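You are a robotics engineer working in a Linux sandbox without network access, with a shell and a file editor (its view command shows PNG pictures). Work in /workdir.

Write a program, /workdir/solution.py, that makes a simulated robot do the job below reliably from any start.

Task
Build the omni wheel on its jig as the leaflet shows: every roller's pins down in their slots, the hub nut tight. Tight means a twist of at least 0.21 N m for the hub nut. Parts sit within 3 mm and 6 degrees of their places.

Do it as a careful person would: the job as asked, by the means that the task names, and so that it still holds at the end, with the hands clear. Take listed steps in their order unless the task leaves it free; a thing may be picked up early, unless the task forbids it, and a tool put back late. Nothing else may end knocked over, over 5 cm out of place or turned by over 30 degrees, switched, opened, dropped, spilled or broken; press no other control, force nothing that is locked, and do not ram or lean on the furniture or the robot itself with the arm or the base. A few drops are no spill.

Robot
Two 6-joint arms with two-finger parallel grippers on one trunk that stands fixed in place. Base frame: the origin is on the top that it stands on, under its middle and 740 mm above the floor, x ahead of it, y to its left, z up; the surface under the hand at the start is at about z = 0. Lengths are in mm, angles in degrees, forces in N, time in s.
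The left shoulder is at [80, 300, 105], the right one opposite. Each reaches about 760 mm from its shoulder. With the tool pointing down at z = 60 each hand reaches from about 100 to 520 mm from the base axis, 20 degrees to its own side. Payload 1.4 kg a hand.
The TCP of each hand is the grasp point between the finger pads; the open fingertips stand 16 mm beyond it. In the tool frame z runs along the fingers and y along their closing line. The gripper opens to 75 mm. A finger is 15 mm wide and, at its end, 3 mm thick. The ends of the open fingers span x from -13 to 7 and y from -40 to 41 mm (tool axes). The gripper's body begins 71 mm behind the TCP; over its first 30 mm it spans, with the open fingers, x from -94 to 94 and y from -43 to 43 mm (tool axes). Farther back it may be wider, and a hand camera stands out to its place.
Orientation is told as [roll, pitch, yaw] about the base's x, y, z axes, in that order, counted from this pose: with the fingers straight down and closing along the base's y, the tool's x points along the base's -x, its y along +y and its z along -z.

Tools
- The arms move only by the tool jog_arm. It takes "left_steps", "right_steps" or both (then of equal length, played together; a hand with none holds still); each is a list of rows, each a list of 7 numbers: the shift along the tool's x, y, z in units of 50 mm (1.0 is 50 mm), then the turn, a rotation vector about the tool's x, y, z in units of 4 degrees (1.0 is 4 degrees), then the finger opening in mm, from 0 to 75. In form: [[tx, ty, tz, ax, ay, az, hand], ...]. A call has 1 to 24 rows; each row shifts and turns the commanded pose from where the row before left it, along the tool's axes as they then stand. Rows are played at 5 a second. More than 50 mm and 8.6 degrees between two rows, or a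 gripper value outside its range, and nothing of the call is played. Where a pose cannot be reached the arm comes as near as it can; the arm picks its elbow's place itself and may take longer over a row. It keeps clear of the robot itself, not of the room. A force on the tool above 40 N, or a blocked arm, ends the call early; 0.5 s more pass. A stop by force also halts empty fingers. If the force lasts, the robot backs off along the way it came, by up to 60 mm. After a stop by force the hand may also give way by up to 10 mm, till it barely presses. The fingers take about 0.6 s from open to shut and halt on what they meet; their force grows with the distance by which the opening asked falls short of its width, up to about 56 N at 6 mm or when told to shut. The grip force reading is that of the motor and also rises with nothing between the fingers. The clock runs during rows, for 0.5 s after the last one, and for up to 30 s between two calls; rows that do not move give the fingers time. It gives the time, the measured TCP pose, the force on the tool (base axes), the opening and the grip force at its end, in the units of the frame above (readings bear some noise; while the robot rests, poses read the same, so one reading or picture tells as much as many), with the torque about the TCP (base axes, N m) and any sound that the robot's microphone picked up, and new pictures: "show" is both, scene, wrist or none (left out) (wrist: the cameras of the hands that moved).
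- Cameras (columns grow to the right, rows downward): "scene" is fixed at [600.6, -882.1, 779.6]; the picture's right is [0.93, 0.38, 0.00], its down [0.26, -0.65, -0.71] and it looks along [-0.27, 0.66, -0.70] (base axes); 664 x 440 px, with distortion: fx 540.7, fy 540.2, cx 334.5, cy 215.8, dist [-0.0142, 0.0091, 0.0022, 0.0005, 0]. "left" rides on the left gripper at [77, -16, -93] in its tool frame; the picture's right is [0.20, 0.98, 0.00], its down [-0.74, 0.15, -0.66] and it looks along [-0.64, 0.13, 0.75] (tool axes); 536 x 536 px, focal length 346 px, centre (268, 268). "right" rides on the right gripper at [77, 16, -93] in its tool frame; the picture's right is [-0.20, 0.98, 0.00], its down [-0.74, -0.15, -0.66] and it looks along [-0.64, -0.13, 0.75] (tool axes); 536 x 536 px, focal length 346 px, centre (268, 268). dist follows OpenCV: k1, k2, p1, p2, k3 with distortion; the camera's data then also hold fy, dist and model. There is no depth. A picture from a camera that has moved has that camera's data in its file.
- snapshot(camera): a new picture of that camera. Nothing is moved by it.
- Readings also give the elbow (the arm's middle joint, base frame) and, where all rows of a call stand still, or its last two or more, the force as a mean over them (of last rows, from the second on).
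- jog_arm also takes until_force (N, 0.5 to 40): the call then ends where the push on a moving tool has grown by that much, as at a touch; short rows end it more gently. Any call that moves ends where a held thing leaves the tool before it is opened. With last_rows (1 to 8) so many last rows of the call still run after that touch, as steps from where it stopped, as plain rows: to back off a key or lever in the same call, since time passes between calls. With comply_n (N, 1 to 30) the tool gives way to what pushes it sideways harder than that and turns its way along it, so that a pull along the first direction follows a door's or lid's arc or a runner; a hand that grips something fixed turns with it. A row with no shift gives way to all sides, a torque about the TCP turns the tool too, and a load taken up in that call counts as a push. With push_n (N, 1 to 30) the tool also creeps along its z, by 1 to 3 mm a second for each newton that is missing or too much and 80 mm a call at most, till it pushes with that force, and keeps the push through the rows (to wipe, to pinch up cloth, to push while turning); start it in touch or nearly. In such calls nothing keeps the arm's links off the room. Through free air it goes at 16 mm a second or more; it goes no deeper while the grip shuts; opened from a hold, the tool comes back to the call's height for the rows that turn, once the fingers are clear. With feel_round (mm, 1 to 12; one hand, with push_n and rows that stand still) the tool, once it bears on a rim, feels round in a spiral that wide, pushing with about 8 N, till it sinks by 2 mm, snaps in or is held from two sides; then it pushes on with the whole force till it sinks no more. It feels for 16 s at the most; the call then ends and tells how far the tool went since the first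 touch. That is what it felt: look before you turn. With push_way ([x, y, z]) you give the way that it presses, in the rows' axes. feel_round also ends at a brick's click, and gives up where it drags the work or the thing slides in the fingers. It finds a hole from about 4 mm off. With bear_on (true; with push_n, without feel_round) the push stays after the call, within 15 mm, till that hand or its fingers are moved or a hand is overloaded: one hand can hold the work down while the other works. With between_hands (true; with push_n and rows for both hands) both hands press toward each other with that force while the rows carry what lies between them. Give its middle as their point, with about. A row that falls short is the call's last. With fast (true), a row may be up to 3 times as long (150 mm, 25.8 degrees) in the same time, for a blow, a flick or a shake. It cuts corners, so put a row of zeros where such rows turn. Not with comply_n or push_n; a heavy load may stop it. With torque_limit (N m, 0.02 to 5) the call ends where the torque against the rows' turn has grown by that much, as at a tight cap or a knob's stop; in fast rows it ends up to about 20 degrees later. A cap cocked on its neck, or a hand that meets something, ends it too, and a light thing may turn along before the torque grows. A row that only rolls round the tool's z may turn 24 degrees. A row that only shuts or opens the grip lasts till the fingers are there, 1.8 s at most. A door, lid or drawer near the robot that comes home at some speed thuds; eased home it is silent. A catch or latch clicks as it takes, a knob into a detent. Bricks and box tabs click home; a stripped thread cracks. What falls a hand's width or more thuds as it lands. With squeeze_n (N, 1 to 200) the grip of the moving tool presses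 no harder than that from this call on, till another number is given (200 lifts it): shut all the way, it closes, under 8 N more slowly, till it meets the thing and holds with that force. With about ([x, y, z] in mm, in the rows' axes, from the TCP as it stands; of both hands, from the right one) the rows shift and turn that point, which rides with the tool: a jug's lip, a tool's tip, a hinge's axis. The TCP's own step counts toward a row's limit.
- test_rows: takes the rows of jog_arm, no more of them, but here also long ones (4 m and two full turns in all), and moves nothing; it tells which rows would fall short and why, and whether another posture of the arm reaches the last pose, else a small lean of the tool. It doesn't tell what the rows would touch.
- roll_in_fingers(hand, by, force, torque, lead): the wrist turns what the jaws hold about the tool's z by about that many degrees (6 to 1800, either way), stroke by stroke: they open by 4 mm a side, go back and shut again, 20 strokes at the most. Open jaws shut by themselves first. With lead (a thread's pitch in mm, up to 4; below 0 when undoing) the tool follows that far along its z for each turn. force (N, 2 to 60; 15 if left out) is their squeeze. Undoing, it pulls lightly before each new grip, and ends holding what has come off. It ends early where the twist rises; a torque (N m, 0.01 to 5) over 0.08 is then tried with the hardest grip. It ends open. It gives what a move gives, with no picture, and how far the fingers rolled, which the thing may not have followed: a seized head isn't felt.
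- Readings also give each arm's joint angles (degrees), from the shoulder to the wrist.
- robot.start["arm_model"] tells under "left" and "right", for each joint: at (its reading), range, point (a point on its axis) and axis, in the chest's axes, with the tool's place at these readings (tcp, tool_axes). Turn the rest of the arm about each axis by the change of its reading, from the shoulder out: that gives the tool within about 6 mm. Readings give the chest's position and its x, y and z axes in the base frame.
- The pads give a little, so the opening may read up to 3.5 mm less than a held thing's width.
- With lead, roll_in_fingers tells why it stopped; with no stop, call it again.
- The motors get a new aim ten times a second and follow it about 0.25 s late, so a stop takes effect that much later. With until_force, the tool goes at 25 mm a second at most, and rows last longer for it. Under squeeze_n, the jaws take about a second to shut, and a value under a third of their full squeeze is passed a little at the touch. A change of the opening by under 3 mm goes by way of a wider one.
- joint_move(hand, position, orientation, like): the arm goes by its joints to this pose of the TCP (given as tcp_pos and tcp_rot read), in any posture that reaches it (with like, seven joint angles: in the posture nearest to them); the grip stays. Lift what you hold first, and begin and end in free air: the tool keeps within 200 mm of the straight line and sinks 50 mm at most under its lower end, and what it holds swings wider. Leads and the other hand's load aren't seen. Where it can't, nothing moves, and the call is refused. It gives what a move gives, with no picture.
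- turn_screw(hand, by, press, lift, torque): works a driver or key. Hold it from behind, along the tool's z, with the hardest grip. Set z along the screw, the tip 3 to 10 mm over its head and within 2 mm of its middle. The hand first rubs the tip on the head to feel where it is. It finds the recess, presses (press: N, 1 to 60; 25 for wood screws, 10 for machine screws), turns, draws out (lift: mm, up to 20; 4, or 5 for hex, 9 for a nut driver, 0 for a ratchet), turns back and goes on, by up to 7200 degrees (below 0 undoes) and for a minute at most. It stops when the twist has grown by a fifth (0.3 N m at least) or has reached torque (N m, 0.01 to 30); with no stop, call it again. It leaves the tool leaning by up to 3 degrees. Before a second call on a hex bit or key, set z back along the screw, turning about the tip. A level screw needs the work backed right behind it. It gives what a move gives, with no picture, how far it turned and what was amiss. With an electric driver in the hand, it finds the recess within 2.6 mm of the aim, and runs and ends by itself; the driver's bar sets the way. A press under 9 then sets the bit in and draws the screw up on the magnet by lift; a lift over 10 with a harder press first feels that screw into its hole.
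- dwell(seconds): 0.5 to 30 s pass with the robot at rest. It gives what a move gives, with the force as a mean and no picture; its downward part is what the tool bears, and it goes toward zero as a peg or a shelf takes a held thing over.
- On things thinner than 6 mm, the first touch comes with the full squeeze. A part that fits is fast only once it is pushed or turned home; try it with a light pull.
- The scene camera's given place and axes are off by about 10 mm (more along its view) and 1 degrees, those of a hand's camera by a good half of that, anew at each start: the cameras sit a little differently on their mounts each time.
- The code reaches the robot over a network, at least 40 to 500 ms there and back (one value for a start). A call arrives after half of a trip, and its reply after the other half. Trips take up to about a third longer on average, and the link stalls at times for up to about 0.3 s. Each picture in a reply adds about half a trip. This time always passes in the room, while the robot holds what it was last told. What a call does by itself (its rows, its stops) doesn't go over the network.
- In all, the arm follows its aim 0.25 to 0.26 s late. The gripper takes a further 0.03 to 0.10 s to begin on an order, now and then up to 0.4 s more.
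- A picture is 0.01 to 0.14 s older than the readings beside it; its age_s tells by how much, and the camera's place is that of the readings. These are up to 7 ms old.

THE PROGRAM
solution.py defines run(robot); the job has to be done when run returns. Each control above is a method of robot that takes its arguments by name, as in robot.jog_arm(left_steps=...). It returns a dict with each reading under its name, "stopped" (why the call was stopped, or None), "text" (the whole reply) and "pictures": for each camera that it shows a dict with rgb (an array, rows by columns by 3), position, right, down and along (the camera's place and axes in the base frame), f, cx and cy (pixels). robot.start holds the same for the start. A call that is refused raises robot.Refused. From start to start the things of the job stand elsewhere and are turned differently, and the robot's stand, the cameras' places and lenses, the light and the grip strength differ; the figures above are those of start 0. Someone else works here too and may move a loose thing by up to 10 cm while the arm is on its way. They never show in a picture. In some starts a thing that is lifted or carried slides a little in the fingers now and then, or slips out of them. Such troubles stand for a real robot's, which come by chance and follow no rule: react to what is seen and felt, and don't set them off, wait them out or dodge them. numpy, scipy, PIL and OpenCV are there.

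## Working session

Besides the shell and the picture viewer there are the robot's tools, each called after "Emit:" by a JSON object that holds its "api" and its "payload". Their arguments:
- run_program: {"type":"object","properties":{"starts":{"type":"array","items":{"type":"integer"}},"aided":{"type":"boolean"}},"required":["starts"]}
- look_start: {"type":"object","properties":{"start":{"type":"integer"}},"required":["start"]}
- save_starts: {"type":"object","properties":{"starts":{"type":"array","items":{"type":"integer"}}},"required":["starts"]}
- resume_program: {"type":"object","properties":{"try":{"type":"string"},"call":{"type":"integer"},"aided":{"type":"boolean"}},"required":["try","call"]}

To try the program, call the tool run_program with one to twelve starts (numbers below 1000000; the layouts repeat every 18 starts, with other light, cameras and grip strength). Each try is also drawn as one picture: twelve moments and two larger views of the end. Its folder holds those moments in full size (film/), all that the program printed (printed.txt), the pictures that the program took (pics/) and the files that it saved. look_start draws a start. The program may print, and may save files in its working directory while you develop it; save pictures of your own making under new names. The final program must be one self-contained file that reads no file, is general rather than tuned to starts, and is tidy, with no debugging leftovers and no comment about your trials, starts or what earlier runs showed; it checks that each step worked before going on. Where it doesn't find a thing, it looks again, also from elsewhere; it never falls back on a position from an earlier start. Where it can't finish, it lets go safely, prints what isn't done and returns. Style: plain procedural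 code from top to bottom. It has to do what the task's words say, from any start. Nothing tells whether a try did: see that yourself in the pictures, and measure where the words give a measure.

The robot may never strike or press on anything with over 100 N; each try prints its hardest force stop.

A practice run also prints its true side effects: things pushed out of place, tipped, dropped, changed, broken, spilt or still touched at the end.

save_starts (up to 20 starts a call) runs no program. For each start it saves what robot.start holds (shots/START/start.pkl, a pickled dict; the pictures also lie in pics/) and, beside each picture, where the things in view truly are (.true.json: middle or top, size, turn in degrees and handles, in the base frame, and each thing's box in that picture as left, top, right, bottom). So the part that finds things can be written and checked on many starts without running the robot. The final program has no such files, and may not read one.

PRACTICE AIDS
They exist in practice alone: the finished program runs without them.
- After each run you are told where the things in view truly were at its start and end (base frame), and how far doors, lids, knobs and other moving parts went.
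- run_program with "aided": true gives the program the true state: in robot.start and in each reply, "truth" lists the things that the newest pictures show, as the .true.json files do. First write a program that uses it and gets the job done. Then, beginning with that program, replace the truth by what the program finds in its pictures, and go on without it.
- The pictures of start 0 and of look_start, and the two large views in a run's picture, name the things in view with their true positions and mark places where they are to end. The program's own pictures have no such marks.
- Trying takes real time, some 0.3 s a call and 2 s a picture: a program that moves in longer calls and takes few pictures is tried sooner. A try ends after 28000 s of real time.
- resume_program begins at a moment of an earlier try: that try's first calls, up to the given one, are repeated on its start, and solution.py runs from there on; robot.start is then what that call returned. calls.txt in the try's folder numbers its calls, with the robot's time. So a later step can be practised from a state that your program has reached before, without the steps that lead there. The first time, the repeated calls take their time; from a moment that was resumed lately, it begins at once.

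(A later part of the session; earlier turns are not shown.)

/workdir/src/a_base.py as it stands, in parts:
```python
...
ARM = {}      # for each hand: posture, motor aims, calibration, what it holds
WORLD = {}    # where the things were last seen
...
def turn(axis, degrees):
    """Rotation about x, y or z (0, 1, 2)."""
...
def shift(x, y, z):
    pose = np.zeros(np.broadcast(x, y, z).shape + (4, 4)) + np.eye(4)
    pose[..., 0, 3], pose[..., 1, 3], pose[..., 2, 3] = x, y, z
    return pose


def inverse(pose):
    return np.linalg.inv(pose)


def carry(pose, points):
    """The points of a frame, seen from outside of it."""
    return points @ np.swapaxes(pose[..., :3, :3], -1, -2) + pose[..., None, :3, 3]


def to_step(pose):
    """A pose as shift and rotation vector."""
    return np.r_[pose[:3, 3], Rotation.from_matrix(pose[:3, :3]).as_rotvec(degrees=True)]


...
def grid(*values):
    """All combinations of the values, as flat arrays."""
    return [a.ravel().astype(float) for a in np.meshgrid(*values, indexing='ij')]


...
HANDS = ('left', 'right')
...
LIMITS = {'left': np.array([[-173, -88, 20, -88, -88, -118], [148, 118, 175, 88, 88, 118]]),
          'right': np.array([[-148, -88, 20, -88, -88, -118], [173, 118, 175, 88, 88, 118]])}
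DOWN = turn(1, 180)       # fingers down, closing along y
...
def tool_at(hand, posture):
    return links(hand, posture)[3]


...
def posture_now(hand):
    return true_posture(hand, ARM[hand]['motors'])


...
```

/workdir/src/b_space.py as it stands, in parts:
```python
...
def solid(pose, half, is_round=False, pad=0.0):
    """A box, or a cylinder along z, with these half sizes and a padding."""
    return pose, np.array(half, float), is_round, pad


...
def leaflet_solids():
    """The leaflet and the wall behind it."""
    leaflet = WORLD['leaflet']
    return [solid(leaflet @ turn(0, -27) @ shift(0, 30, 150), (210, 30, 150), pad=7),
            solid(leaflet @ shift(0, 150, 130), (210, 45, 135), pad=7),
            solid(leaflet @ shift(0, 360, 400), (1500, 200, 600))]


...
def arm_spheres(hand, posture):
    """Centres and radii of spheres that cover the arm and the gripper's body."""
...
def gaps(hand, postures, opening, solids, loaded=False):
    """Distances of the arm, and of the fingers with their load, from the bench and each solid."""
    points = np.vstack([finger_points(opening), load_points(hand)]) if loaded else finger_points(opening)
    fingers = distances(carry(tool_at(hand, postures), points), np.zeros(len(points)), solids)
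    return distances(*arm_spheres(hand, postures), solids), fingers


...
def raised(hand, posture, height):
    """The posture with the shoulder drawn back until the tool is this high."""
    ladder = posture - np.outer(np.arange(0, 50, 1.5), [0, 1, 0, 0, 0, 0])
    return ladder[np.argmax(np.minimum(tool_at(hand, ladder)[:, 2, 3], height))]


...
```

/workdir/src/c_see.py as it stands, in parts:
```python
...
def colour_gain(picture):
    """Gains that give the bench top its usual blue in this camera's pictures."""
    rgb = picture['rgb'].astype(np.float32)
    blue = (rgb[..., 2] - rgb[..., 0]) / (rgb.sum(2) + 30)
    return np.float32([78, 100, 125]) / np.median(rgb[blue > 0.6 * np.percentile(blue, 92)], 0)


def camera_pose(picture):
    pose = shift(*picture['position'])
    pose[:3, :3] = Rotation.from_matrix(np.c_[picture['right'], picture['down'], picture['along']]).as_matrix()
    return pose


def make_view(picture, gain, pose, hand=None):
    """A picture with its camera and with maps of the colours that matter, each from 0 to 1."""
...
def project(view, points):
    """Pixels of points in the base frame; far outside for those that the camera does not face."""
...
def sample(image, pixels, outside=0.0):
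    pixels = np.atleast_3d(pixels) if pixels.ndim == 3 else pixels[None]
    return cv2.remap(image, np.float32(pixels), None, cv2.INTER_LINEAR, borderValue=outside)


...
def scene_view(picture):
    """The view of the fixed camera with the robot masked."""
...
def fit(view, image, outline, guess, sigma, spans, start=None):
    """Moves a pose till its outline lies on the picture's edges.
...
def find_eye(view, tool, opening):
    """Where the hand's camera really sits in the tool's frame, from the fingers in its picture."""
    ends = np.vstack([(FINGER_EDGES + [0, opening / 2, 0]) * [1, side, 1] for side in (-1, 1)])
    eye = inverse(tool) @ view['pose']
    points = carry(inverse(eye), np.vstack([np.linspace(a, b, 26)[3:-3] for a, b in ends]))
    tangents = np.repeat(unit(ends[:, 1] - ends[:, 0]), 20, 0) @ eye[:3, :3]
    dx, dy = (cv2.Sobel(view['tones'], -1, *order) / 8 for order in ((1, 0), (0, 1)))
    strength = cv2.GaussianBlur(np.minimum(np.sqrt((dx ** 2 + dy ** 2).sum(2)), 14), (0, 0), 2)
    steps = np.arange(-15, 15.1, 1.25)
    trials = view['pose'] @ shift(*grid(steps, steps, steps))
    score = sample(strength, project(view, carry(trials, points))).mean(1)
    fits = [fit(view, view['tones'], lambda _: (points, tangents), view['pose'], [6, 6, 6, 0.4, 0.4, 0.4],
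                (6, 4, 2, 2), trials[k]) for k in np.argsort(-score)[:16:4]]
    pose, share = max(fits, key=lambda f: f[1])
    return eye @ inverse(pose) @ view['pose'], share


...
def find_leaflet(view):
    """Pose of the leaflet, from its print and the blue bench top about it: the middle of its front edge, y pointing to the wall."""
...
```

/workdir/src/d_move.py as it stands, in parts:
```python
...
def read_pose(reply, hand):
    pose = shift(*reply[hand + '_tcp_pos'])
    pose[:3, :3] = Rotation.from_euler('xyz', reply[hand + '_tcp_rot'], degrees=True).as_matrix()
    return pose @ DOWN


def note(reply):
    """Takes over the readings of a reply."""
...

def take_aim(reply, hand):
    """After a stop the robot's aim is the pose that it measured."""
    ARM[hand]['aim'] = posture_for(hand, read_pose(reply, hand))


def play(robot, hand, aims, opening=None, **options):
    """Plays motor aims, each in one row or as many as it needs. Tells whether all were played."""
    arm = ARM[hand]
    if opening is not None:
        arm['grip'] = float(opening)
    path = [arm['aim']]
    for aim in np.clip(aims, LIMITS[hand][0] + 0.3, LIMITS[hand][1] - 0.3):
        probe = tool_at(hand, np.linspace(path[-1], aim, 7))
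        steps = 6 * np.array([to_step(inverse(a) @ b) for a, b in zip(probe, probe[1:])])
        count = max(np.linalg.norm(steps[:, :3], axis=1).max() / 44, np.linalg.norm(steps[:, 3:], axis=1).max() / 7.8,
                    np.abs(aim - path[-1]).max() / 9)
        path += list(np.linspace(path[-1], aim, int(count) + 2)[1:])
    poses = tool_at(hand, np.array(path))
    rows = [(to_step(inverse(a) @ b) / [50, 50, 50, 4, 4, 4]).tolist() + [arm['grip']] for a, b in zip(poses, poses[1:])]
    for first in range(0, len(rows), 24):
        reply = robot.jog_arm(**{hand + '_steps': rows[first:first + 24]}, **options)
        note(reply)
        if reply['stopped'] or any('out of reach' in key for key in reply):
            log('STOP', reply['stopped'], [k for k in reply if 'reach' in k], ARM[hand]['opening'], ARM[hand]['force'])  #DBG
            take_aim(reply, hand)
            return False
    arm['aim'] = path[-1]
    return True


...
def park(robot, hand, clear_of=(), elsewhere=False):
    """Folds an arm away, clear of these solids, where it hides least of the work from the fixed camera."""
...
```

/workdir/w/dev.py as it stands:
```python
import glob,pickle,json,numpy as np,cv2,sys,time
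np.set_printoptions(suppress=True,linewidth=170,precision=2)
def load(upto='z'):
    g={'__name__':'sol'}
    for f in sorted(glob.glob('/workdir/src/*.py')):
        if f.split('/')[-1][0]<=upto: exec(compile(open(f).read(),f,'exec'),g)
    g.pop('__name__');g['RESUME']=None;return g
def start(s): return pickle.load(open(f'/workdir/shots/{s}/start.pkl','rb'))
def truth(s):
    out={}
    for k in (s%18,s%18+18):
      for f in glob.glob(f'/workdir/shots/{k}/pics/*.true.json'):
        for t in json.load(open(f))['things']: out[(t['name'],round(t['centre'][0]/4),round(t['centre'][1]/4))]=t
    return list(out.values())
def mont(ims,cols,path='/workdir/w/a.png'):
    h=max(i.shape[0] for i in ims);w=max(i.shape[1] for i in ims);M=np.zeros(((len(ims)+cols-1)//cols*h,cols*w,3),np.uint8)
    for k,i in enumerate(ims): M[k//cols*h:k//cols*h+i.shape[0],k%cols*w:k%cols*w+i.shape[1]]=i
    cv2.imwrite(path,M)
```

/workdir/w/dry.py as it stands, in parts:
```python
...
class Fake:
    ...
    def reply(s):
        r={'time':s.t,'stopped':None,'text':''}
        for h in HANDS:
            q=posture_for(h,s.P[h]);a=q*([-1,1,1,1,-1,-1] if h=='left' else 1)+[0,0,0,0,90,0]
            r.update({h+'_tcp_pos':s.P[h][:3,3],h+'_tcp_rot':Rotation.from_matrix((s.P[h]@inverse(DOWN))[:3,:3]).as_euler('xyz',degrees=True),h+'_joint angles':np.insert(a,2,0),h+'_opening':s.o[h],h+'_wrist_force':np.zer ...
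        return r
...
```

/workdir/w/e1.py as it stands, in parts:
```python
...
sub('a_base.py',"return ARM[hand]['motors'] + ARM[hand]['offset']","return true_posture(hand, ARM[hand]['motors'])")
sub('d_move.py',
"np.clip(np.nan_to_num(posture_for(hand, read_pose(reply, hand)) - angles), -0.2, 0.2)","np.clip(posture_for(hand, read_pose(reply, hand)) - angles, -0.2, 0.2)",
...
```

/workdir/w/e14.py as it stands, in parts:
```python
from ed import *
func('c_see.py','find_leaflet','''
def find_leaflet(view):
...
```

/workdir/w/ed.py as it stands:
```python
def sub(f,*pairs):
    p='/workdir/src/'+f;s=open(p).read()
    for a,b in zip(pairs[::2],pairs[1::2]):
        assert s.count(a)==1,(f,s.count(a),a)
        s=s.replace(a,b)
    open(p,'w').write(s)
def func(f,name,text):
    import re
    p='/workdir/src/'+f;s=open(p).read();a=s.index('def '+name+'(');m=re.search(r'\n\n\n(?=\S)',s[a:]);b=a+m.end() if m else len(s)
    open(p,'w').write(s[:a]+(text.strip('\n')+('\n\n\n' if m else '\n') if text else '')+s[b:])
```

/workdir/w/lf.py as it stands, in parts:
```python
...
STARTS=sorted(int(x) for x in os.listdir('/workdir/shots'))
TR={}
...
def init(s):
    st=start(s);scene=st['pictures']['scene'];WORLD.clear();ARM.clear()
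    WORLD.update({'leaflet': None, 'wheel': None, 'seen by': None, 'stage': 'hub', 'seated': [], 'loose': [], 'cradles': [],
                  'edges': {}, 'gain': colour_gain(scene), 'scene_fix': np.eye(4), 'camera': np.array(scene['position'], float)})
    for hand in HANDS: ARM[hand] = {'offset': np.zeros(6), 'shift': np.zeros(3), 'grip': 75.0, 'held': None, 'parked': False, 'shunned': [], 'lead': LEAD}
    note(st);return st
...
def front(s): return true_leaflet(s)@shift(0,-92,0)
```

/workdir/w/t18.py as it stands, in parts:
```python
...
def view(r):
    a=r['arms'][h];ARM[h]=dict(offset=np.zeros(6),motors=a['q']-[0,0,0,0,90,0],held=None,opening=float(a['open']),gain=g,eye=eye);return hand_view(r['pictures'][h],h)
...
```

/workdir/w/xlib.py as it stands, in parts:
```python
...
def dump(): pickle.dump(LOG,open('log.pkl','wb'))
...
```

View /workdir/w/a.png

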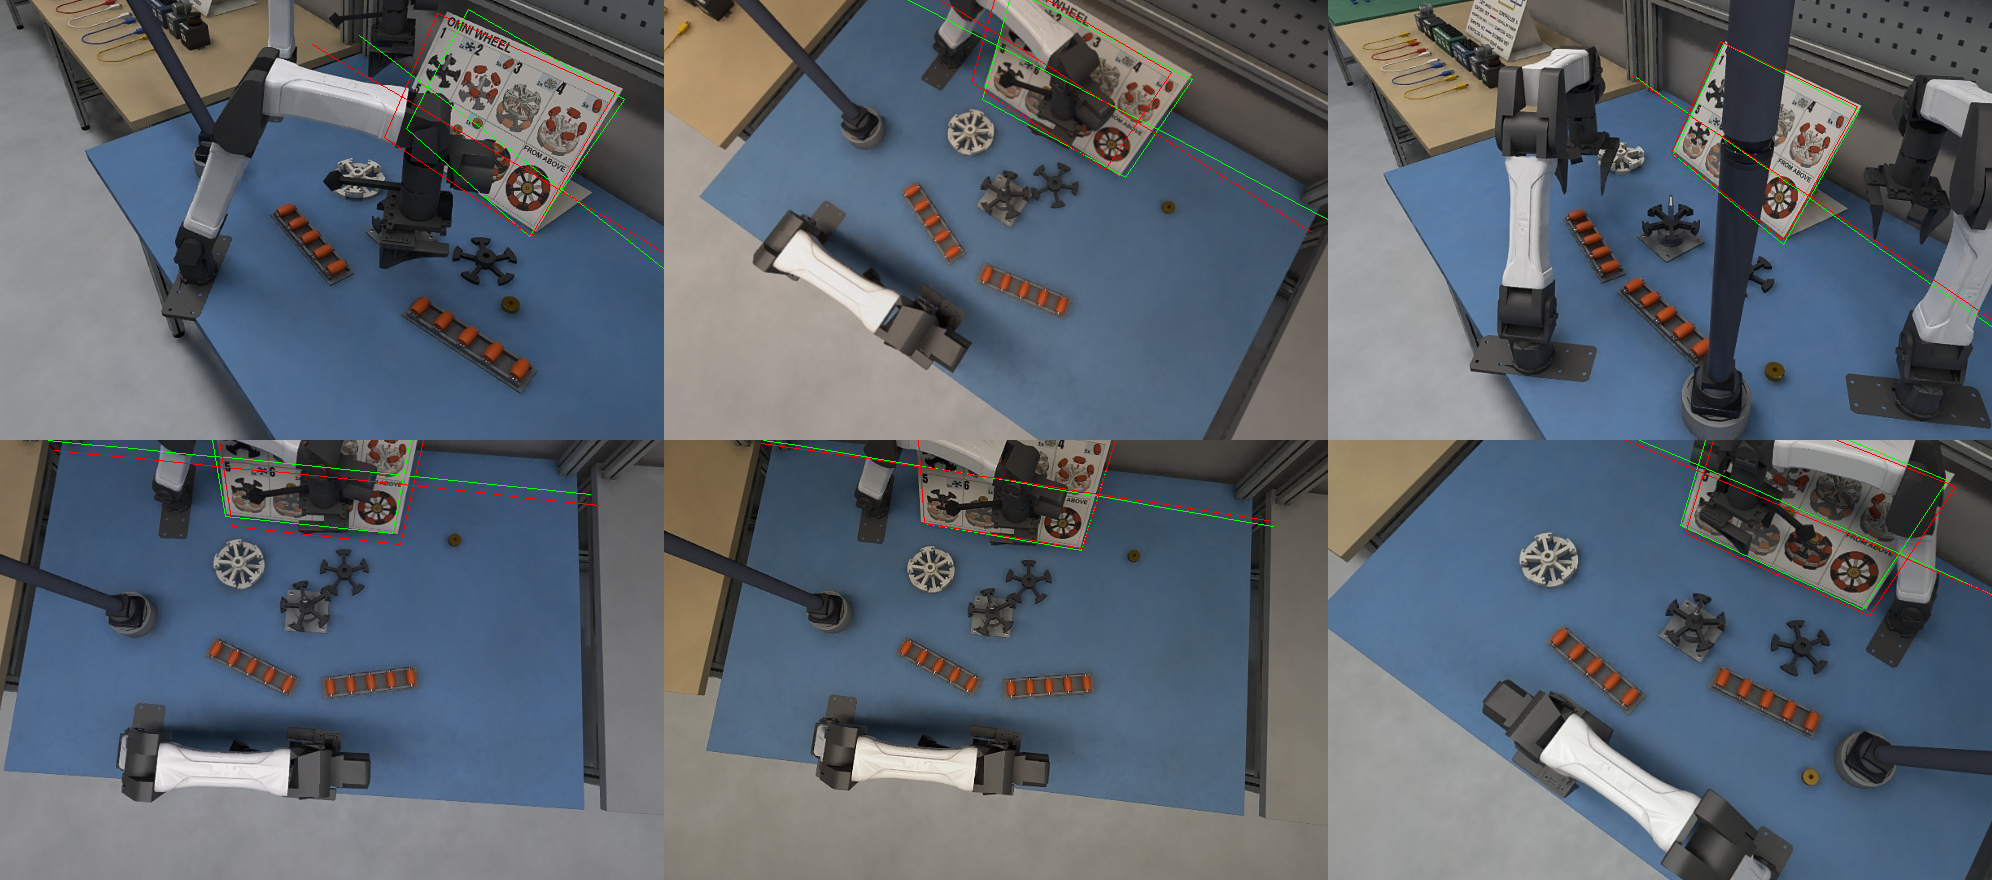

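```bash
cd /workdir/w; cat > e15.py <<'EOF'
from ed import *
sub('d_move.py','''def play(robot''','''def free_joints(robot, hand, reply):
    """Brings back a joint that was pushed past its end, from where no row would move the arm."""
    inside = np.clip(ARM[hand]['aim'], LIMITS[hand][0] + 3, LIMITS[hand][1] - 3)
    if np.abs(inside - ARM[hand]['aim']).max() > 3.2:
        pose = tool_at(hand, inside) @ DOWN
        angles = Rotation.from_matrix(pose[:3, :3]).as_euler('xyz', degrees=True)
        log('FREE JOINTS', ARM[hand]['aim'])  #DBG
        note(robot.joint_move(hand=hand, position=pose[:3, 3].tolist(), orientation=angles.tolist(), like=list(reply[hand + '_joint angles'])))
        ARM[hand]['aim'] = inside


def play(robot''','''            take_aim(reply, hand)
            return False
''','''            take_aim(reply, hand)
            free_joints(robot, hand, reply)
            return False
''')
EOF
python3 e15.py; grep -c "STOP None" ../runs/0[12]*/log.txt | grep -v ":0" | tr '\n' ' '; grep "blocked" ../runs/0[12]*/log.txt | cut -c1-130; grep -B3 -A3 "out of reach" ../runs/024_start99/log.txt | cut -c1-200
cat > t70.py <<'EOF'
from lf import *
from multiprocessing import Pool
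cv2.setNumThreads(1)
def one(s):
    st=init(s);out=[]
    for hand in HANDS:
        pic=st['pictures'][hand];gain=colour_gain(pic);tool=read_pose(st,hand)
        eye,share=find_eye(make_view(pic,gain,camera_pose(pic)),tool,ARM[hand]['opening'])
        v=make_view(pic,gain,camera_pose(pic))
        out.append((s,hand,share,to_step(inverse(inverse(tool)@camera_pose(pic))@eye),gain,(v['bench']>.9).mean()))
    return out
R=sum(Pool(2).map(one,STARTS),[]);pickle.dump(R,open('/workdir/w/eyes.pkl','wb'))
np.set_printoptions(precision=2)
print(np.percentile([r[2] for r in R],[0,1,5,50]),np.std([r[3] for r in R],0),np.abs([r[3] for r in R]).max(0))
for r in sorted(R,key=lambda r:r[2])[:8]: print(r)
print('least bench');[print(r) for r in sorted(R,key=lambda r:r[5])[:8]]
G=np.array([r[4]/r[4].mean() for r in R]);print(np.percentile(G,[0,1,50,99,100],axis=0),np.percentile([r[4].mean() for r in R],[0,1,50,99,100]))
EOF
time python3 t70.py
```

```text
../runs/015_start12/log.txt:2 ../runs/015_start16/log.txt:1 ../runs/015_start5/log.txt:2 ../runs/015_start9/log.txt:5 ../runs/016_start22/log.txt:4 ../runs/016_start25/log.txt:34 ../runs/016_start26/log.txt:88 ../runs/016_start28/log.txt:4 ../runs/021_start56/log.txt:1 ../runs/024_start93/log.txt:209 ../runs/024_start99/log.txt:1 ../runs/015_start3/log.txt: 301.5 c188 p76 STOP stopped in row 17 (left hand): the arm was blocked; the commanded pose is now the 
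../runs/016_start21/log.txt: 237.7 c136 p57 STOP stopped in row 14 (left hand): the arm was blocked; the commanded pose is now the
../runs/016_start21/log.txt: 253.5 c141 p59 STOP stopped in row 24 (left hand): the arm was blocked; the commanded pose is now the
../runs/017_start26/log.txt:   7.0 c0 p0 STOP stopped in row 8 (left hand): the arm was blocked; the commanded pose is now the mea
../runs/018_start26/log.txt:   6.6 c0 p0 STOP stopped in row 8 (left hand): the arm was blocked; the commanded pose is now the mea
../runs/024_start93/log.txt:  36.7 c20 p9 STOP stopped in row 10 (right hand): the arm was blocked (forearm on something outside);
 477.4 c245 p100 take settled [-0.1  0.1 -0.8  0.1  0.9 -0.1] [-94.6  43.4  66.6  74.3   7.7  32.2]
 481.3 c248 p101 held 20.90 [ 1.4  0.2  0.1 -0.0 -0.6 -0.3]
 481.3 c248 p101 travel left [-54.0  41.0  53.0  77.0  -0.0 -98.0] 4
 486.6 c249 p101 STOP None ['left hand out of reach, approached as far as the arm can'] 20.90 [ 0.3 -1.1  0.2]
 486.6 c249 p101 SHUN left [-54.1  40.6  59.5  71.8  -0.4 -97.9]
 486.6 c249 p101 travel left [-65.0  50.0  39.0  84.0  -3.0  72.0] 3
 490.8 c250 p101  line up 15.50 [1.0 0.0 0.0 0.0 0.0 0.0]
[0.58 0.84 0.92 0.97] [3.59 3.64 6.98 0.34 0.26 0.34] [11.53 11.07 19.67  1.17  0.87  1.22]
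(1120, 'right', np.float64(0.5847457627118644), array([ 9.29, -9.07, -3.31, -0.69,  0.07,  0.70]), array([0.79, 0.76, 0.82], dtype=float32), np.float64(0.49492509467587437))
(15, 'left', np.float64(0.7844827586206896), array([ 1.72,  3.89,  0.15, -0.02,  0.24,  0.33]), array([0.74, 0.74, 0.78], dtype=float32), np.float64(0.34309910336377814))
(1149, 'left', np.float64(0.8), array([ 1.32,  1.61,  2.73,  0.60, -0.21, -0.07]), array([0.95, 0.96, 1.02], dtype=float32), np.float64(0.35586294274894187))
(1041, 'left', np.float64(0.8290598290598291), array([-2.07,  4.82,  1.14, -0.02,  0.09,  0.27]), array([0.84, 0.83, 0.81], dtype=float32), np.float64(0.3442999554466474))
(1048, 'right', np.float64(0.8378378378378378), array([-0.42, -1.58,  9.39, -0.07, -0.20,  0.39]), array([1.13, 1.12, 1.13], dtype=float32), np.float64(0.46853419469815105))
(1095, 'left', np.float64(0.85), array([ -2.34,  -1.85, -15.86,   0.49,  -0.37,  -0.29]), array([0.69, 0.72, 0.74], dtype=float32), np.float64(0.3577460180441078))
(1023, 'left', np.float64(0.853448275862069), array([ 5.03, -7.39, -4.44,  0.49, -0.18,  0.11]), array([0.72, 0.76, 0.83], dtype=float32), np.float64(0.37123733014034305))
(1059, 'left', np.float64(0.853448275862069), array([-0.89,  3.87,  4.46, -0.19, -0.12, -0.35]), array([0.91, 0.87, 0.83], dtype=float32), np.float64(0.35208983069725996))
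least bench
(1141, 'right', np.float64(0.9649122807017544), array([-1.08,  4.91,  7.44, -0.12, -0.34,  0.26]), array([1.32, 1.32, 1.33], dtype=float32), np.float64(0.15836280351971485))
(1015, 'right', np.float64(0.9743589743589743), array([ 3.03,  2.42,  2.29, -0.12, -0.62,  0.30]), array([1.30, 1.22, 1.20], dtype=float32), np.float64(0.1648543662285587))
(1069, 'right', np.float64(0.9823008849557522), array([10.37,  0.93,  6.64,  0.07, -0.27,  0.67]), array([1.34, 1.27, 1.33], dtype=float32), np.float64(0.1663162731120517))
(1087, 'right', np.float64(0.9363636363636364), array([-4.21, -0.62,  7.50,  0.52, -0.47, -0.03]), array([1.77, 1.69, 1.58], dtype=float32), np.float64(0.1672073401648474))
(25, 'right', np.float64(0.9819819819819819), array([-5.87, -2.68,  6.52,  0.05, -0.52,  0.52]), array([1.18, 1.18, 1.21], dtype=float32), np.float64(0.16858919024281577))
(1033, 'right', np.float64(0.9830508474576272), array([ 5.45, -3.57,  1.16,  0.09, -0.05, -0.34]), array([1.24, 1.27, 1.30], dtype=float32), np.float64(0.17369890287369125))
(7, 'right', np.float64(0.9831932773109243), array([ 4.05, -3.21,  1.49, -0.35, -0.13, -0.15]), array([1.34, 1.22, 1.17], dtype=float32), np.float64(0.17705780797505014))
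(1123, 'right', np.float64(0.975), array([ 4.46, -1.39, -6.92,  0.04, -0.48,  0.13]), array([1.42, 1.33, 1.32], dtype=float32), np.float64(0.17880861550456673))
[[0.82 0.96 0.90]
 [0.93 0.97 0.92]
 [1.01 0.99 1.00]
 [1.09 1.01 1.08]
 [1.13 1.02 1.19]] [0.62 0.69 0.93 1.33 1.68]
real	0m38.826s
user	1m6.637s
sys	0m8.082s
```

```bash
cd /workdir/w; cat > e16.py <<'EOF'
from ed import *
sub('c_see.py','''    steps = np.arange(-15, 15.1, 1.25)
    trials = view['pose'] @ shift(*grid(steps, steps, steps))
    score = sample(strength, project(view, carry(trials, points))).mean(1)
    fits = [fit(view, view['tones'], lambda _: (points, tangents), view['pose'], [6, 6, 6, 0.4, 0.4, 0.4],
                (6, 4, 2, 2), trials[k]) for k in np.argsort(-score)[:16:4]]
''','''    steps, fits = np.arange(-16, 16.1, 1), []
    for depth in np.arange(-24, 25, 3):
        trials = view['pose'] @ shift(*grid(steps, steps), depth)
        start = trials[sample(strength, project(view, carry(trials, points))).mean(1).argmax()]
        fits.append(fit(view, view['tones'], lambda _: (points, tangents), view['pose'], [6, 6, 6, 0.4, 0.4, 0.4], (6, 4, 2, 2), start))
''')
EOF
python3 e16.py; cp eyes.pkl eyes0.pkl; time python3 t70.py | head -12; python3 - <<'EOF'
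import pickle,numpy as np
np.set_printoptions(precision=2,suppress=True)
A=pickle.load(open('/workdir/w/eyes0.pkl','rb'));B=pickle.load(open('/workdir/w/eyes.pkl','rb'))
D=np.array([b[3]-a[3] for a,b in zip(A,B)]);print(np.percentile(np.abs(D),[50,90,99,100],axis=0))
for k in np.argsort(-np.abs(D[:,:3]).max(1))[:8]: print(A[k][:2],round(A[k][2],2),round(B[k][2],2),A[k][3],B[k][3])
EOF
```

```text
[0.78 0.85 0.92 0.97] [3.56 3.64 7.04 0.34 0.26 0.34] [11.52 11.07 19.66  1.17  0.87  1.21]
(15, 'left', np.float64(0.7758620689655172), array([ 1.75,  3.89,  0.14, -0.02,  0.22,  0.33]), array([0.74, 0.74, 0.78], dtype=float32), np.float64(0.34309910336377814))
(1149, 'left', np.float64(0.808695652173913), array([ 1.31,  1.63,  2.72,  0.61, -0.20, -0.07]), array([0.95, 0.96, 1.02], dtype=float32), np.float64(0.35586294274894187))
(1041, 'left', np.float64(0.8290598290598291), array([-2.08,  4.82,  1.14, -0.02,  0.10,  0.27]), array([0.84, 0.83, 0.81], dtype=float32), np.float64(0.3442999554466474))
(1048, 'right', np.float64(0.8468468468468469), array([-0.40, -1.58,  9.40, -0.07, -0.21,  0.40]), array([1.13, 1.12, 1.13], dtype=float32), np.float64(0.46853419469815105))
(1095, 'left', np.float64(0.85), array([ -2.31,  -1.85, -15.86,   0.50,  -0.38,  -0.28]), array([0.69, 0.72, 0.74], dtype=float32), np.float64(0.3577460180441078))
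(1023, 'left', np.float64(0.8620689655172413), array([ 5.04, -7.41, -4.42,  0.48, -0.19,  0.11]), array([0.72, 0.76, 0.83], dtype=float32), np.float64(0.37123733014034305))
(1077, 'left', np.float64(0.8833333333333333), array([-2.97, -2.34, -5.13,  0.64,  0.41,  0.44]), array([0.85, 0.81, 0.78], dtype=float32), np.float64(0.3643037146357763))
(1034, 'right', np.float64(0.8859649122807017), array([-2.59, -8.26,  3.93,  0.42,  0.31,  0.26]), array([0.71, 0.70, 0.70], dtype=float32), np.float64(0.603952021608376))
least bench
(1141, 'right', np.float64(0.9649122807017544), array([-1.07,  4.91,  7.44, -0.12, -0.34,  0.26]), array([1.32, 1.32, 1.33], dtype=float32), np.float64(0.15836280351971485))
(1015, 'right', np.float64(0.9743589743589743), array([ 3.03,  2.42,  2.29, -0.12, -0.62,  0.30]), array([1.30, 1.22, 1.20], dtype=float32), np.float64(0.1648543662285587))
[[ 0.01  0.    0.    0.    0.    0.  ]
 [ 0.02  0.01  0.01  0.01  0.01  0.01]
 [ 0.11  0.03  0.04  0.02  0.04  0.02]
 [ 7.78  0.45 20.95  0.87  0.22  0.6 ]]
(1120, 'right') 0.58 0.95 [ 9.29 -9.07 -3.31 -0.69  0.07  0.7 ] [ 1.51 -8.62 17.64  0.18  0.29  0.1 ]
(1154, 'left') 0.91 0.92 [ 1.19 -5.27 -0.28  0.14 -0.07  0.17] [ 0.87 -5.51 -0.19 -0.01  0.    0.04]
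(1027, 'right') 0.96 0.97 [-4.21 -1.53 14.34  0.16  0.11  0.22] [-3.93 -1.52 14.26  0.15 -0.01  0.28]
(1051, 'right') 0.97 0.97 [-2.2  -3.27 -5.88  0.09 -0.45 -0.24] [-2.08 -3.27 -5.86  0.1  -0.49 -0.23]
(29, 'right') 0.92 0.92 [ 2.1  -0.48 -4.56  0.36 -0.03  0.02] [ 2.21 -0.49 -4.53  0.36 -0.08  0.04]
(4, 'right') 0.92 0.92 [ 3.07 -1.54 -8.9   0.37 -0.08  0.66] [ 2.99 -1.56 -8.93  0.36 -0.05  0.63]
(1059, 'left') 0.85 0.89 [-0.89  3.87  4.46 -0.19 -0.12 -0.35] [-0.91  3.95  4.46 -0.14 -0.11 -0.33]
(1018, 'right') 0.94 0.95 [-0.24  3.48 -1.09 -0.06 -0.67 -0.12] [-0.18  3.48 -1.06 -0.05 -0.7  -0.11]
real	1m11.263s
user	1m54.083s
sys	0m22.833s
```

```bash
cd /workdir/w; cat > t71.py <<'EOF'
from lf import *
from multiprocessing import Pool
cv2.setNumThreads(1)
def hubframe(s):
    h=list(TR[s%18]['wheel hub'].values())[0];return shift(*h['centre'][:2],0)@turn(2,h['yaw'])
init(93);c,r=arm_spheres('right',np.array([-40.7,-1.4,89.7,90.5,-.8,44.1]));y=carry(inverse(hubframe(93)),c);k=np.argmax(y[:,1]+r);print('touch at',y[k],r[k],y[k,1]+r[k])
WALL=y[k,1]+r[k]
def one(s):
    st=init(s);est=WORLD['leaflet']=find_leaflet(scene_view(st['pictures']['scene']));paths=[]
    def glide(robot,hand,corners,*a,**k):
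        cs=[posture_now(hand)]+list(corners);paths.append((hand,np.vstack([np.linspace(a,b,20) for a,b in zip(cs,cs[1:])])));ARM[hand]['motors']=cs[-1];return True
    g['glide']=glide
    for hand in HANDS: glide(None,hand,[raised(hand,posture_now(hand),175)])
    for hand in HANDS: park(None,hand)
    WORLD['leaflet']=front(s);sol=leaflet_solids()[:2]+[solid(hubframe(s)@shift(0,WALL+200,400),(1500,200,600))]
    sol[0]=sol[0][:3]+(0.,);sol[1]=sol[1][:3]+(0.,)
    out=[]
    for hand,p in paths:
        G=np.minimum(*gaps(hand,p,75,sol))[:,1:];out.append((hand,G[0].round(),G.min(0).round(),p[-1].round()))
    return s,est,out
R=Pool(2).map(one,STARTS);pickle.dump(R,open('/workdir/w/startup.pkl','wb'))
for s,est,out in sorted(R,key=lambda r:min(o[2].min() for o in r[2]))[:25]:
    print(s,s%18,to_step(inverse(front(s))@est)[[0,1,5]],[o for o in out if o[2].min()<15])
EOF
nohup python3 t71.py > d1.txt 2>&1 &
sleep 570; cat d1.txt
```

```text
touch at [496.5 391.4 372.6] 42.0 433.43141954943866
```

```bash
cd /workdir/w; sleep 45; cat d1.txt | cut -c1-260; awk '$3>="p170" && length($3)==4' ../runs/024_start95/log.txt | grep -v "miss\|twist\|regrip\|turned\|nut \[\|nut None\|IN PLACE nut" | cut -c1-190 | head -50
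```

```text
touch at [496.5 391.4 372.6] 42.0 433.43141954943866
4 4 [-1.0 -2.9  1.0] [('right', array([11.0, -5.0, 60.0]), array([11.0, -5.0, 60.0]), array([  1.0,  -9.0, 100.0,  76.0,  -0.0,   1.0]))]
17 17 [33.7  3.8 -1.0] [('right', array([ 0.0, -5.0, 60.0]), array([ 0.0, -5.0, 60.0]), array([ 11.0, -10.0, 100.0,  77.0,  -1.0,  11.0]))]
22 4 [-14.3 -10.5  -1.0] [('right', array([11.0, -5.0, 60.0]), array([11.0, -5.0, 60.0]), array([  1.0,  -9.0, 100.0,  76.0,  -0.0,   1.0]))]
35 17 [ 16.3 -28.9  -0.0] [('right', array([ 0.0, -5.0, 60.0]), array([ 0.0, -5.0, 60.0]), array([ 11.0, -10.0, 100.0,  77.0,  -1.0,  11.0]))]
1007 17 [ 41.2 -19.1   2.0] [('right', array([ 1.0, -5.0, 60.0]), array([ 1.0, -5.0, 60.0]), array([ 11.0, -10.0, 100.0,  77.0,  -1.0,  11.0]))]
1012 4 [ 0.7 -9.4  0.0] [('right', array([11.0, -5.0, 60.0]), array([11.0, -5.0, 60.0]), array([  1.0,  -9.0, 100.0,  76.0,  -0.0,   1.0]))]
1030 4 [ -1.6 -11.4   1.0] [('right', array([11.0, -5.0, 60.0]), array([11.0, -5.0, 60.0]), array([  1.0,  -9.0, 100.0,  76.0,  -0.0,   1.0]))]
1048 4 [-14.0  -6.3  -1.0] [('right', array([11.0, -5.0, 60.0]), array([11.0, -5.0, 60.0]), array([  1.0,  -9.0, 100.0,  76.0,  -0.0,   1.0]))]
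1066 4 [ 27.2 -26.1   0.0] [('right', array([11.0, -5.0, 60.0]), array([11.0, -5.0, 60.0]), array([  1.0,  -9.0, 100.0,  76.0,  -0.0,   1.0]))]
1084 4 [-17.6   2.5  -1.0] [('right', array([11.0, -5.0, 60.0]), array([11.0, -5.0, 60.0]), array([  1.0,  -9.0, 100.0,  76.0,  -0.0,   1.0]))]
1097 17 [-22.1  13.7  -0.0] [('right', array([ 0.0, -5.0, 60.0]), array([ 0.0, -5.0, 60.0]), array([ 11.0, -10.0, 100.0,  76.0,  -1.0,  11.0]))]
1102 4 [6.1 7.2 0.0] [('right', array([11.0, -5.0, 60.0]), array([11.0, -5.0, 60.0]), array([  1.0,  -9.0, 100.0,  76.0,  -0.0,   1.0]))]
1120 4 [ 21.9 -10.9  -1.0] [('right', array([11.0, -5.0, 60.0]), array([11.0, -5.0, 60.0]), array([  1.0,  -9.0, 100.0,  76.0,  -0.0,   1.0]))]
1138 4 [-42.7   8.5  -1.0] [('right', array([11.0, -5.0, 60.0]), array([11.0, -5.0, 60.0]), array([  1.0,  -9.0, 100.0,  76.0,  -0.0,   1.0]))]
1156 4 [-7.2 -0.4  0.0] [('right', array([11.0, -5.0, 60.0]), array([11.0, -5.0, 60.0]), array([  1.0,  -9.0, 100.0,  76.0,  -0.0,   1.0]))]
1025 17 [  6.9 -52.8  -0.0] [('right', array([ 1.0, -4.0, 60.0]), array([ 1.0, -4.0, 60.0]), array([ 11.0, -10.0, 100.0,  77.0,  -1.0,  11.0]))]
1043 17 [16.7  2.9  2.0] [('right', array([ 1.0, -4.0, 60.0]), array([ 1.0, -4.0, 60.0]), array([ 11.0, -10.0, 100.0,  76.0,  -1.0,  11.0]))]
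1061 17 [20.5 11.6  2.0] [('right', array([ 1.0, -4.0, 60.0]), array([ 1.0, -4.0, 60.0]), array([ 11.0, -10.0, 100.0,  77.0,  -1.0,  11.0]))]
1079 17 [-17.2 -39.2  -0.0] [('right', array([ 1.0, -4.0, 60.0]), array([ 1.0, -4.0, 60.0]), array([ 11.0, -10.0, 100.0,  76.0,  -1.0,  11.0]))]
1115 17 [-0.0 -2.2 -1.0] [('right', array([ 1.0, -4.0, 60.0]), array([ 1.0, -4.0, 60.0]), array([ 11.0, -10.0, 100.0,  76.0,  -1.0,  11.0]))]
1133 17 [14.5  5.0 -0.0] [('right', array([ 1.0, -4.0, 60.0]), array([ 1.0, -4.0, 60.0]), array([ 11.0, -10.0, 100.0,  77.0,  -1.0,  11.0]))]
1151 17 [-27.9   2.7  -0.0] [('right', array([ 1.0, -4.0, 60.0]), array([ 1.0, -4.0, 60.0]), array([ 11.0, -10.0, 100.0,  77.0,  -1.0,  11.0]))]
12 12 [11.7 23.5  2.0] [('left', array([12.0,  0.0, 60.0]), array([12.0,  0.0, 60.0]), array([ -1.0, -10.0, 100.0,  76.0,   0.0,  -0.0]))]
30 12 [-4.5 13.5 -0.0] [('left', array([12.0,  0.0, 60.0]), array([12.0,  0.0, 60.0]), array([ -1.0, -10.0, 100.0,  76.0,   0.0,  -1.0]))]
1002 12 [28.5  1.5  1.0] [('left', array([12.0,  0.0, 60.0]), array([12.0,  0.0, 60.0]), array([ -1.0, -10.0, 100.0,  76.0,   0.0,  -1.0]))]
 859.5 c449 p172   sink 0 1
 863.6 c453 p174 IN PLACE cover [-0.8 -0.6  0.7  0.1  0.4 -0.1]
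 863.6 c453 p174 IN PLACE cover [-0.8 -0.6  0.7  0.1  0.4 -0.1]
 863.6 c453 p174 STRAYS cover []
 863.6 c453 p174 IN PLACE cover [-0.8 -0.6  0.7  0.1  0.4 -0.1]
 863.6 c453 p174 CHECKPOINT nut cpu 66
 863.6 c453 p174 park right [ 20.0 -18.0 110.0  78.0   0.0   0.0] True
 867.5 c454 p174 travel left [-106.0  -26.0  127.0   71.0   -2.0   91.0] 1
 872.5 c456 p175 collar 1.99 0 -23.00
 872.5 c456 p175 PLAN nut 6.69 [66.8 76.3  5.0] 0
 872.5 c456 p175 park left [ 10.0 -18.0 110.0  78.0   0.0  80.0] True
 878.3 c457 p175 travel right [ 88.0  19.0  95.0  56.0 -10.0 -43.0] 1
 882.9 c459 p176 collar 1.93 0 -17.40
 885.7 c461 p177 collar 0.90 0 -17.40
 893.2 c465 p177 take settled [ 0.6  0.0  0.5 -0.8  1.0 -0.1] [ 88.8  24.4  96.8  48.5 -11.1 -41.9]
 897.1 c468 p178 held 29.20 [ 1.0 -0.2 -1.1 -0.5 -1.6  0.0]
 897.1 c468 p178 travel right [37.0 35.0 54.0 78.0 -0.0  1.0] 2
 900.1 c469 p178 STOP stopped in row 9 (right hand): the held thing left the tool; the commanded pose is now the measured one [] 0.00 [-0.2  1.5  1.2]
 900.1 c469 p178 PUT ASIDE False
 903.8 c473 p180 travel right [ 47.0  23.0  73.0  76.0   1.0 -98.0] 1
 908.2 c475 p181 travel right [37.0 28.0 55.0 81.0 -0.0 -0.0] 3
 913.7 c477 p182 CHECKPOINT nut cpu 68
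 913.7 c477 p182 park right [ 20.0 -18.0 110.0  78.0   0.0   0.0] True
 917.4 c478 p182 travel left [-57.0  13.0  90.0  76.0  -0.0  14.0] 1
 920.8 c480 p183 park left [ 20.0 -18.0 110.0  78.0   0.0   0.0] True
 925.2 c482 p184 travel left [-65.0   7.0 101.0  81.0   0.0  -1.0] 1
 929.6 c484 p185 park left [ 20.0 -18.0 110.0  78.0   0.0   0.0] True
 935.9 c485 p185 travel right [28.0 21.0 76.0 75.0 -1.0 99.0] 1
 940.0 c487 p186 travel right [37.0 28.0 55.0 81.0 -0.0 -0.0] 3
 945.3 c489 p187 travel right [31.0  3.0 81.0 72.0 -3.0 66.0] 1
 949.4 c491 p188 travel right [ 43.0   4.0  79.0  72.0   2.0 -49.0] 1
 954.8 c493 p189 park left [ 60.0 -18.0 110.0  78.0   0.0   0.0] True
 958.1 c494 p189 park right [  0.0 -28.0  90.0  68.0   0.0   0.0] True
 962.1 c496 p190 travel left [-65.0   7.0 101.0  81.0   0.0  -1.0] 1
 967.5 c498 p191 collar 5.58 0 35.40
 967.5 c498 p191 PLAN nut inf [146.2 124.8  16.2] 0
 967.5 c498 p191 park left [ 20.0 -18.0 110.0  78.0   0.0   0.0] True
 973.0 c500 p192 RIGHTING 174.42 -> 97 36.33 right 129 [364.0 224.0  16.7]
 973.0 c500 p192 travel right [ 58.0  22.0 106.0  41.0 -33.0 109.0] 1
1007.8 c502 p193 collar 177.13 34.80 0
1010.6 c504 p194 collar 175.58 33.60 0
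1020.1 c509 p194 take settled [ 2.1  4.1 17.8 -0.6  4.3 -0.5] [ 58.7  30.3 105.4  36.1 -43.2 113.5]
1023.3 c510 p194 take: not held 0.10
1023.3 c510 p194 SHUN right [ 59.1  30.0 105.2  34.7 -45.3 112.7]
1027.0 c512 p194 CHECKPOINT nut cpu 118
1027.0 c512 p194 park right [ 20.0 -18.0 110.0  78.0   0.0   0.0] True
1031.3 c513 p194 travel left [-66.0   3.0 104.0  80.0   0.0  -1.0] 1
1035.3 c515 p195 collar 1.12 0 35.40
1035.3 c515 p195 PLAN nut inf [145.8 124.2  16.7] 0
1035.3 c515 p195 park left [ 20.0 -18.0 110.0  78.0   0.0   0.0] True
```

```bash
cd /workdir; ls; wc -l src/*.py; cat w/build.py
```

```text
__pycache__
pics
runs
shots
solution.py
src
start0
w
   215 src/a_base.py
   225 src/b_space.py
   387 src/c_see.py
   179 src/d_move.py
   402 src/e_look.py
   206 src/f_plan.py
   569 src/g_job.py
    42 src/z_dbg.py
  2225 total
import glob,sys,re,pickle
final=len(sys.argv)>1 and sys.argv[1]=='final'
src=''.join(open(f).read() for f in sorted(glob.glob('/workdir/src/*.py')))
if final:
    src=''.join(l for l in src.splitlines(True) if not l.rstrip().endswith('#DBG')).rstrip()+'\n'
else:
    res=None
    if len(sys.argv)>1:
        a,w,s=pickle.load(open(sys.argv[1],'rb'));w['edges']={};res=pickle.dumps((a,w,s))
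    src+=f'RESUME = {res!r}\n'
open('/workdir/solution.py','w').write(src);compile(src,'solution.py','exec');print(len(src.splitlines()),'lines')
```

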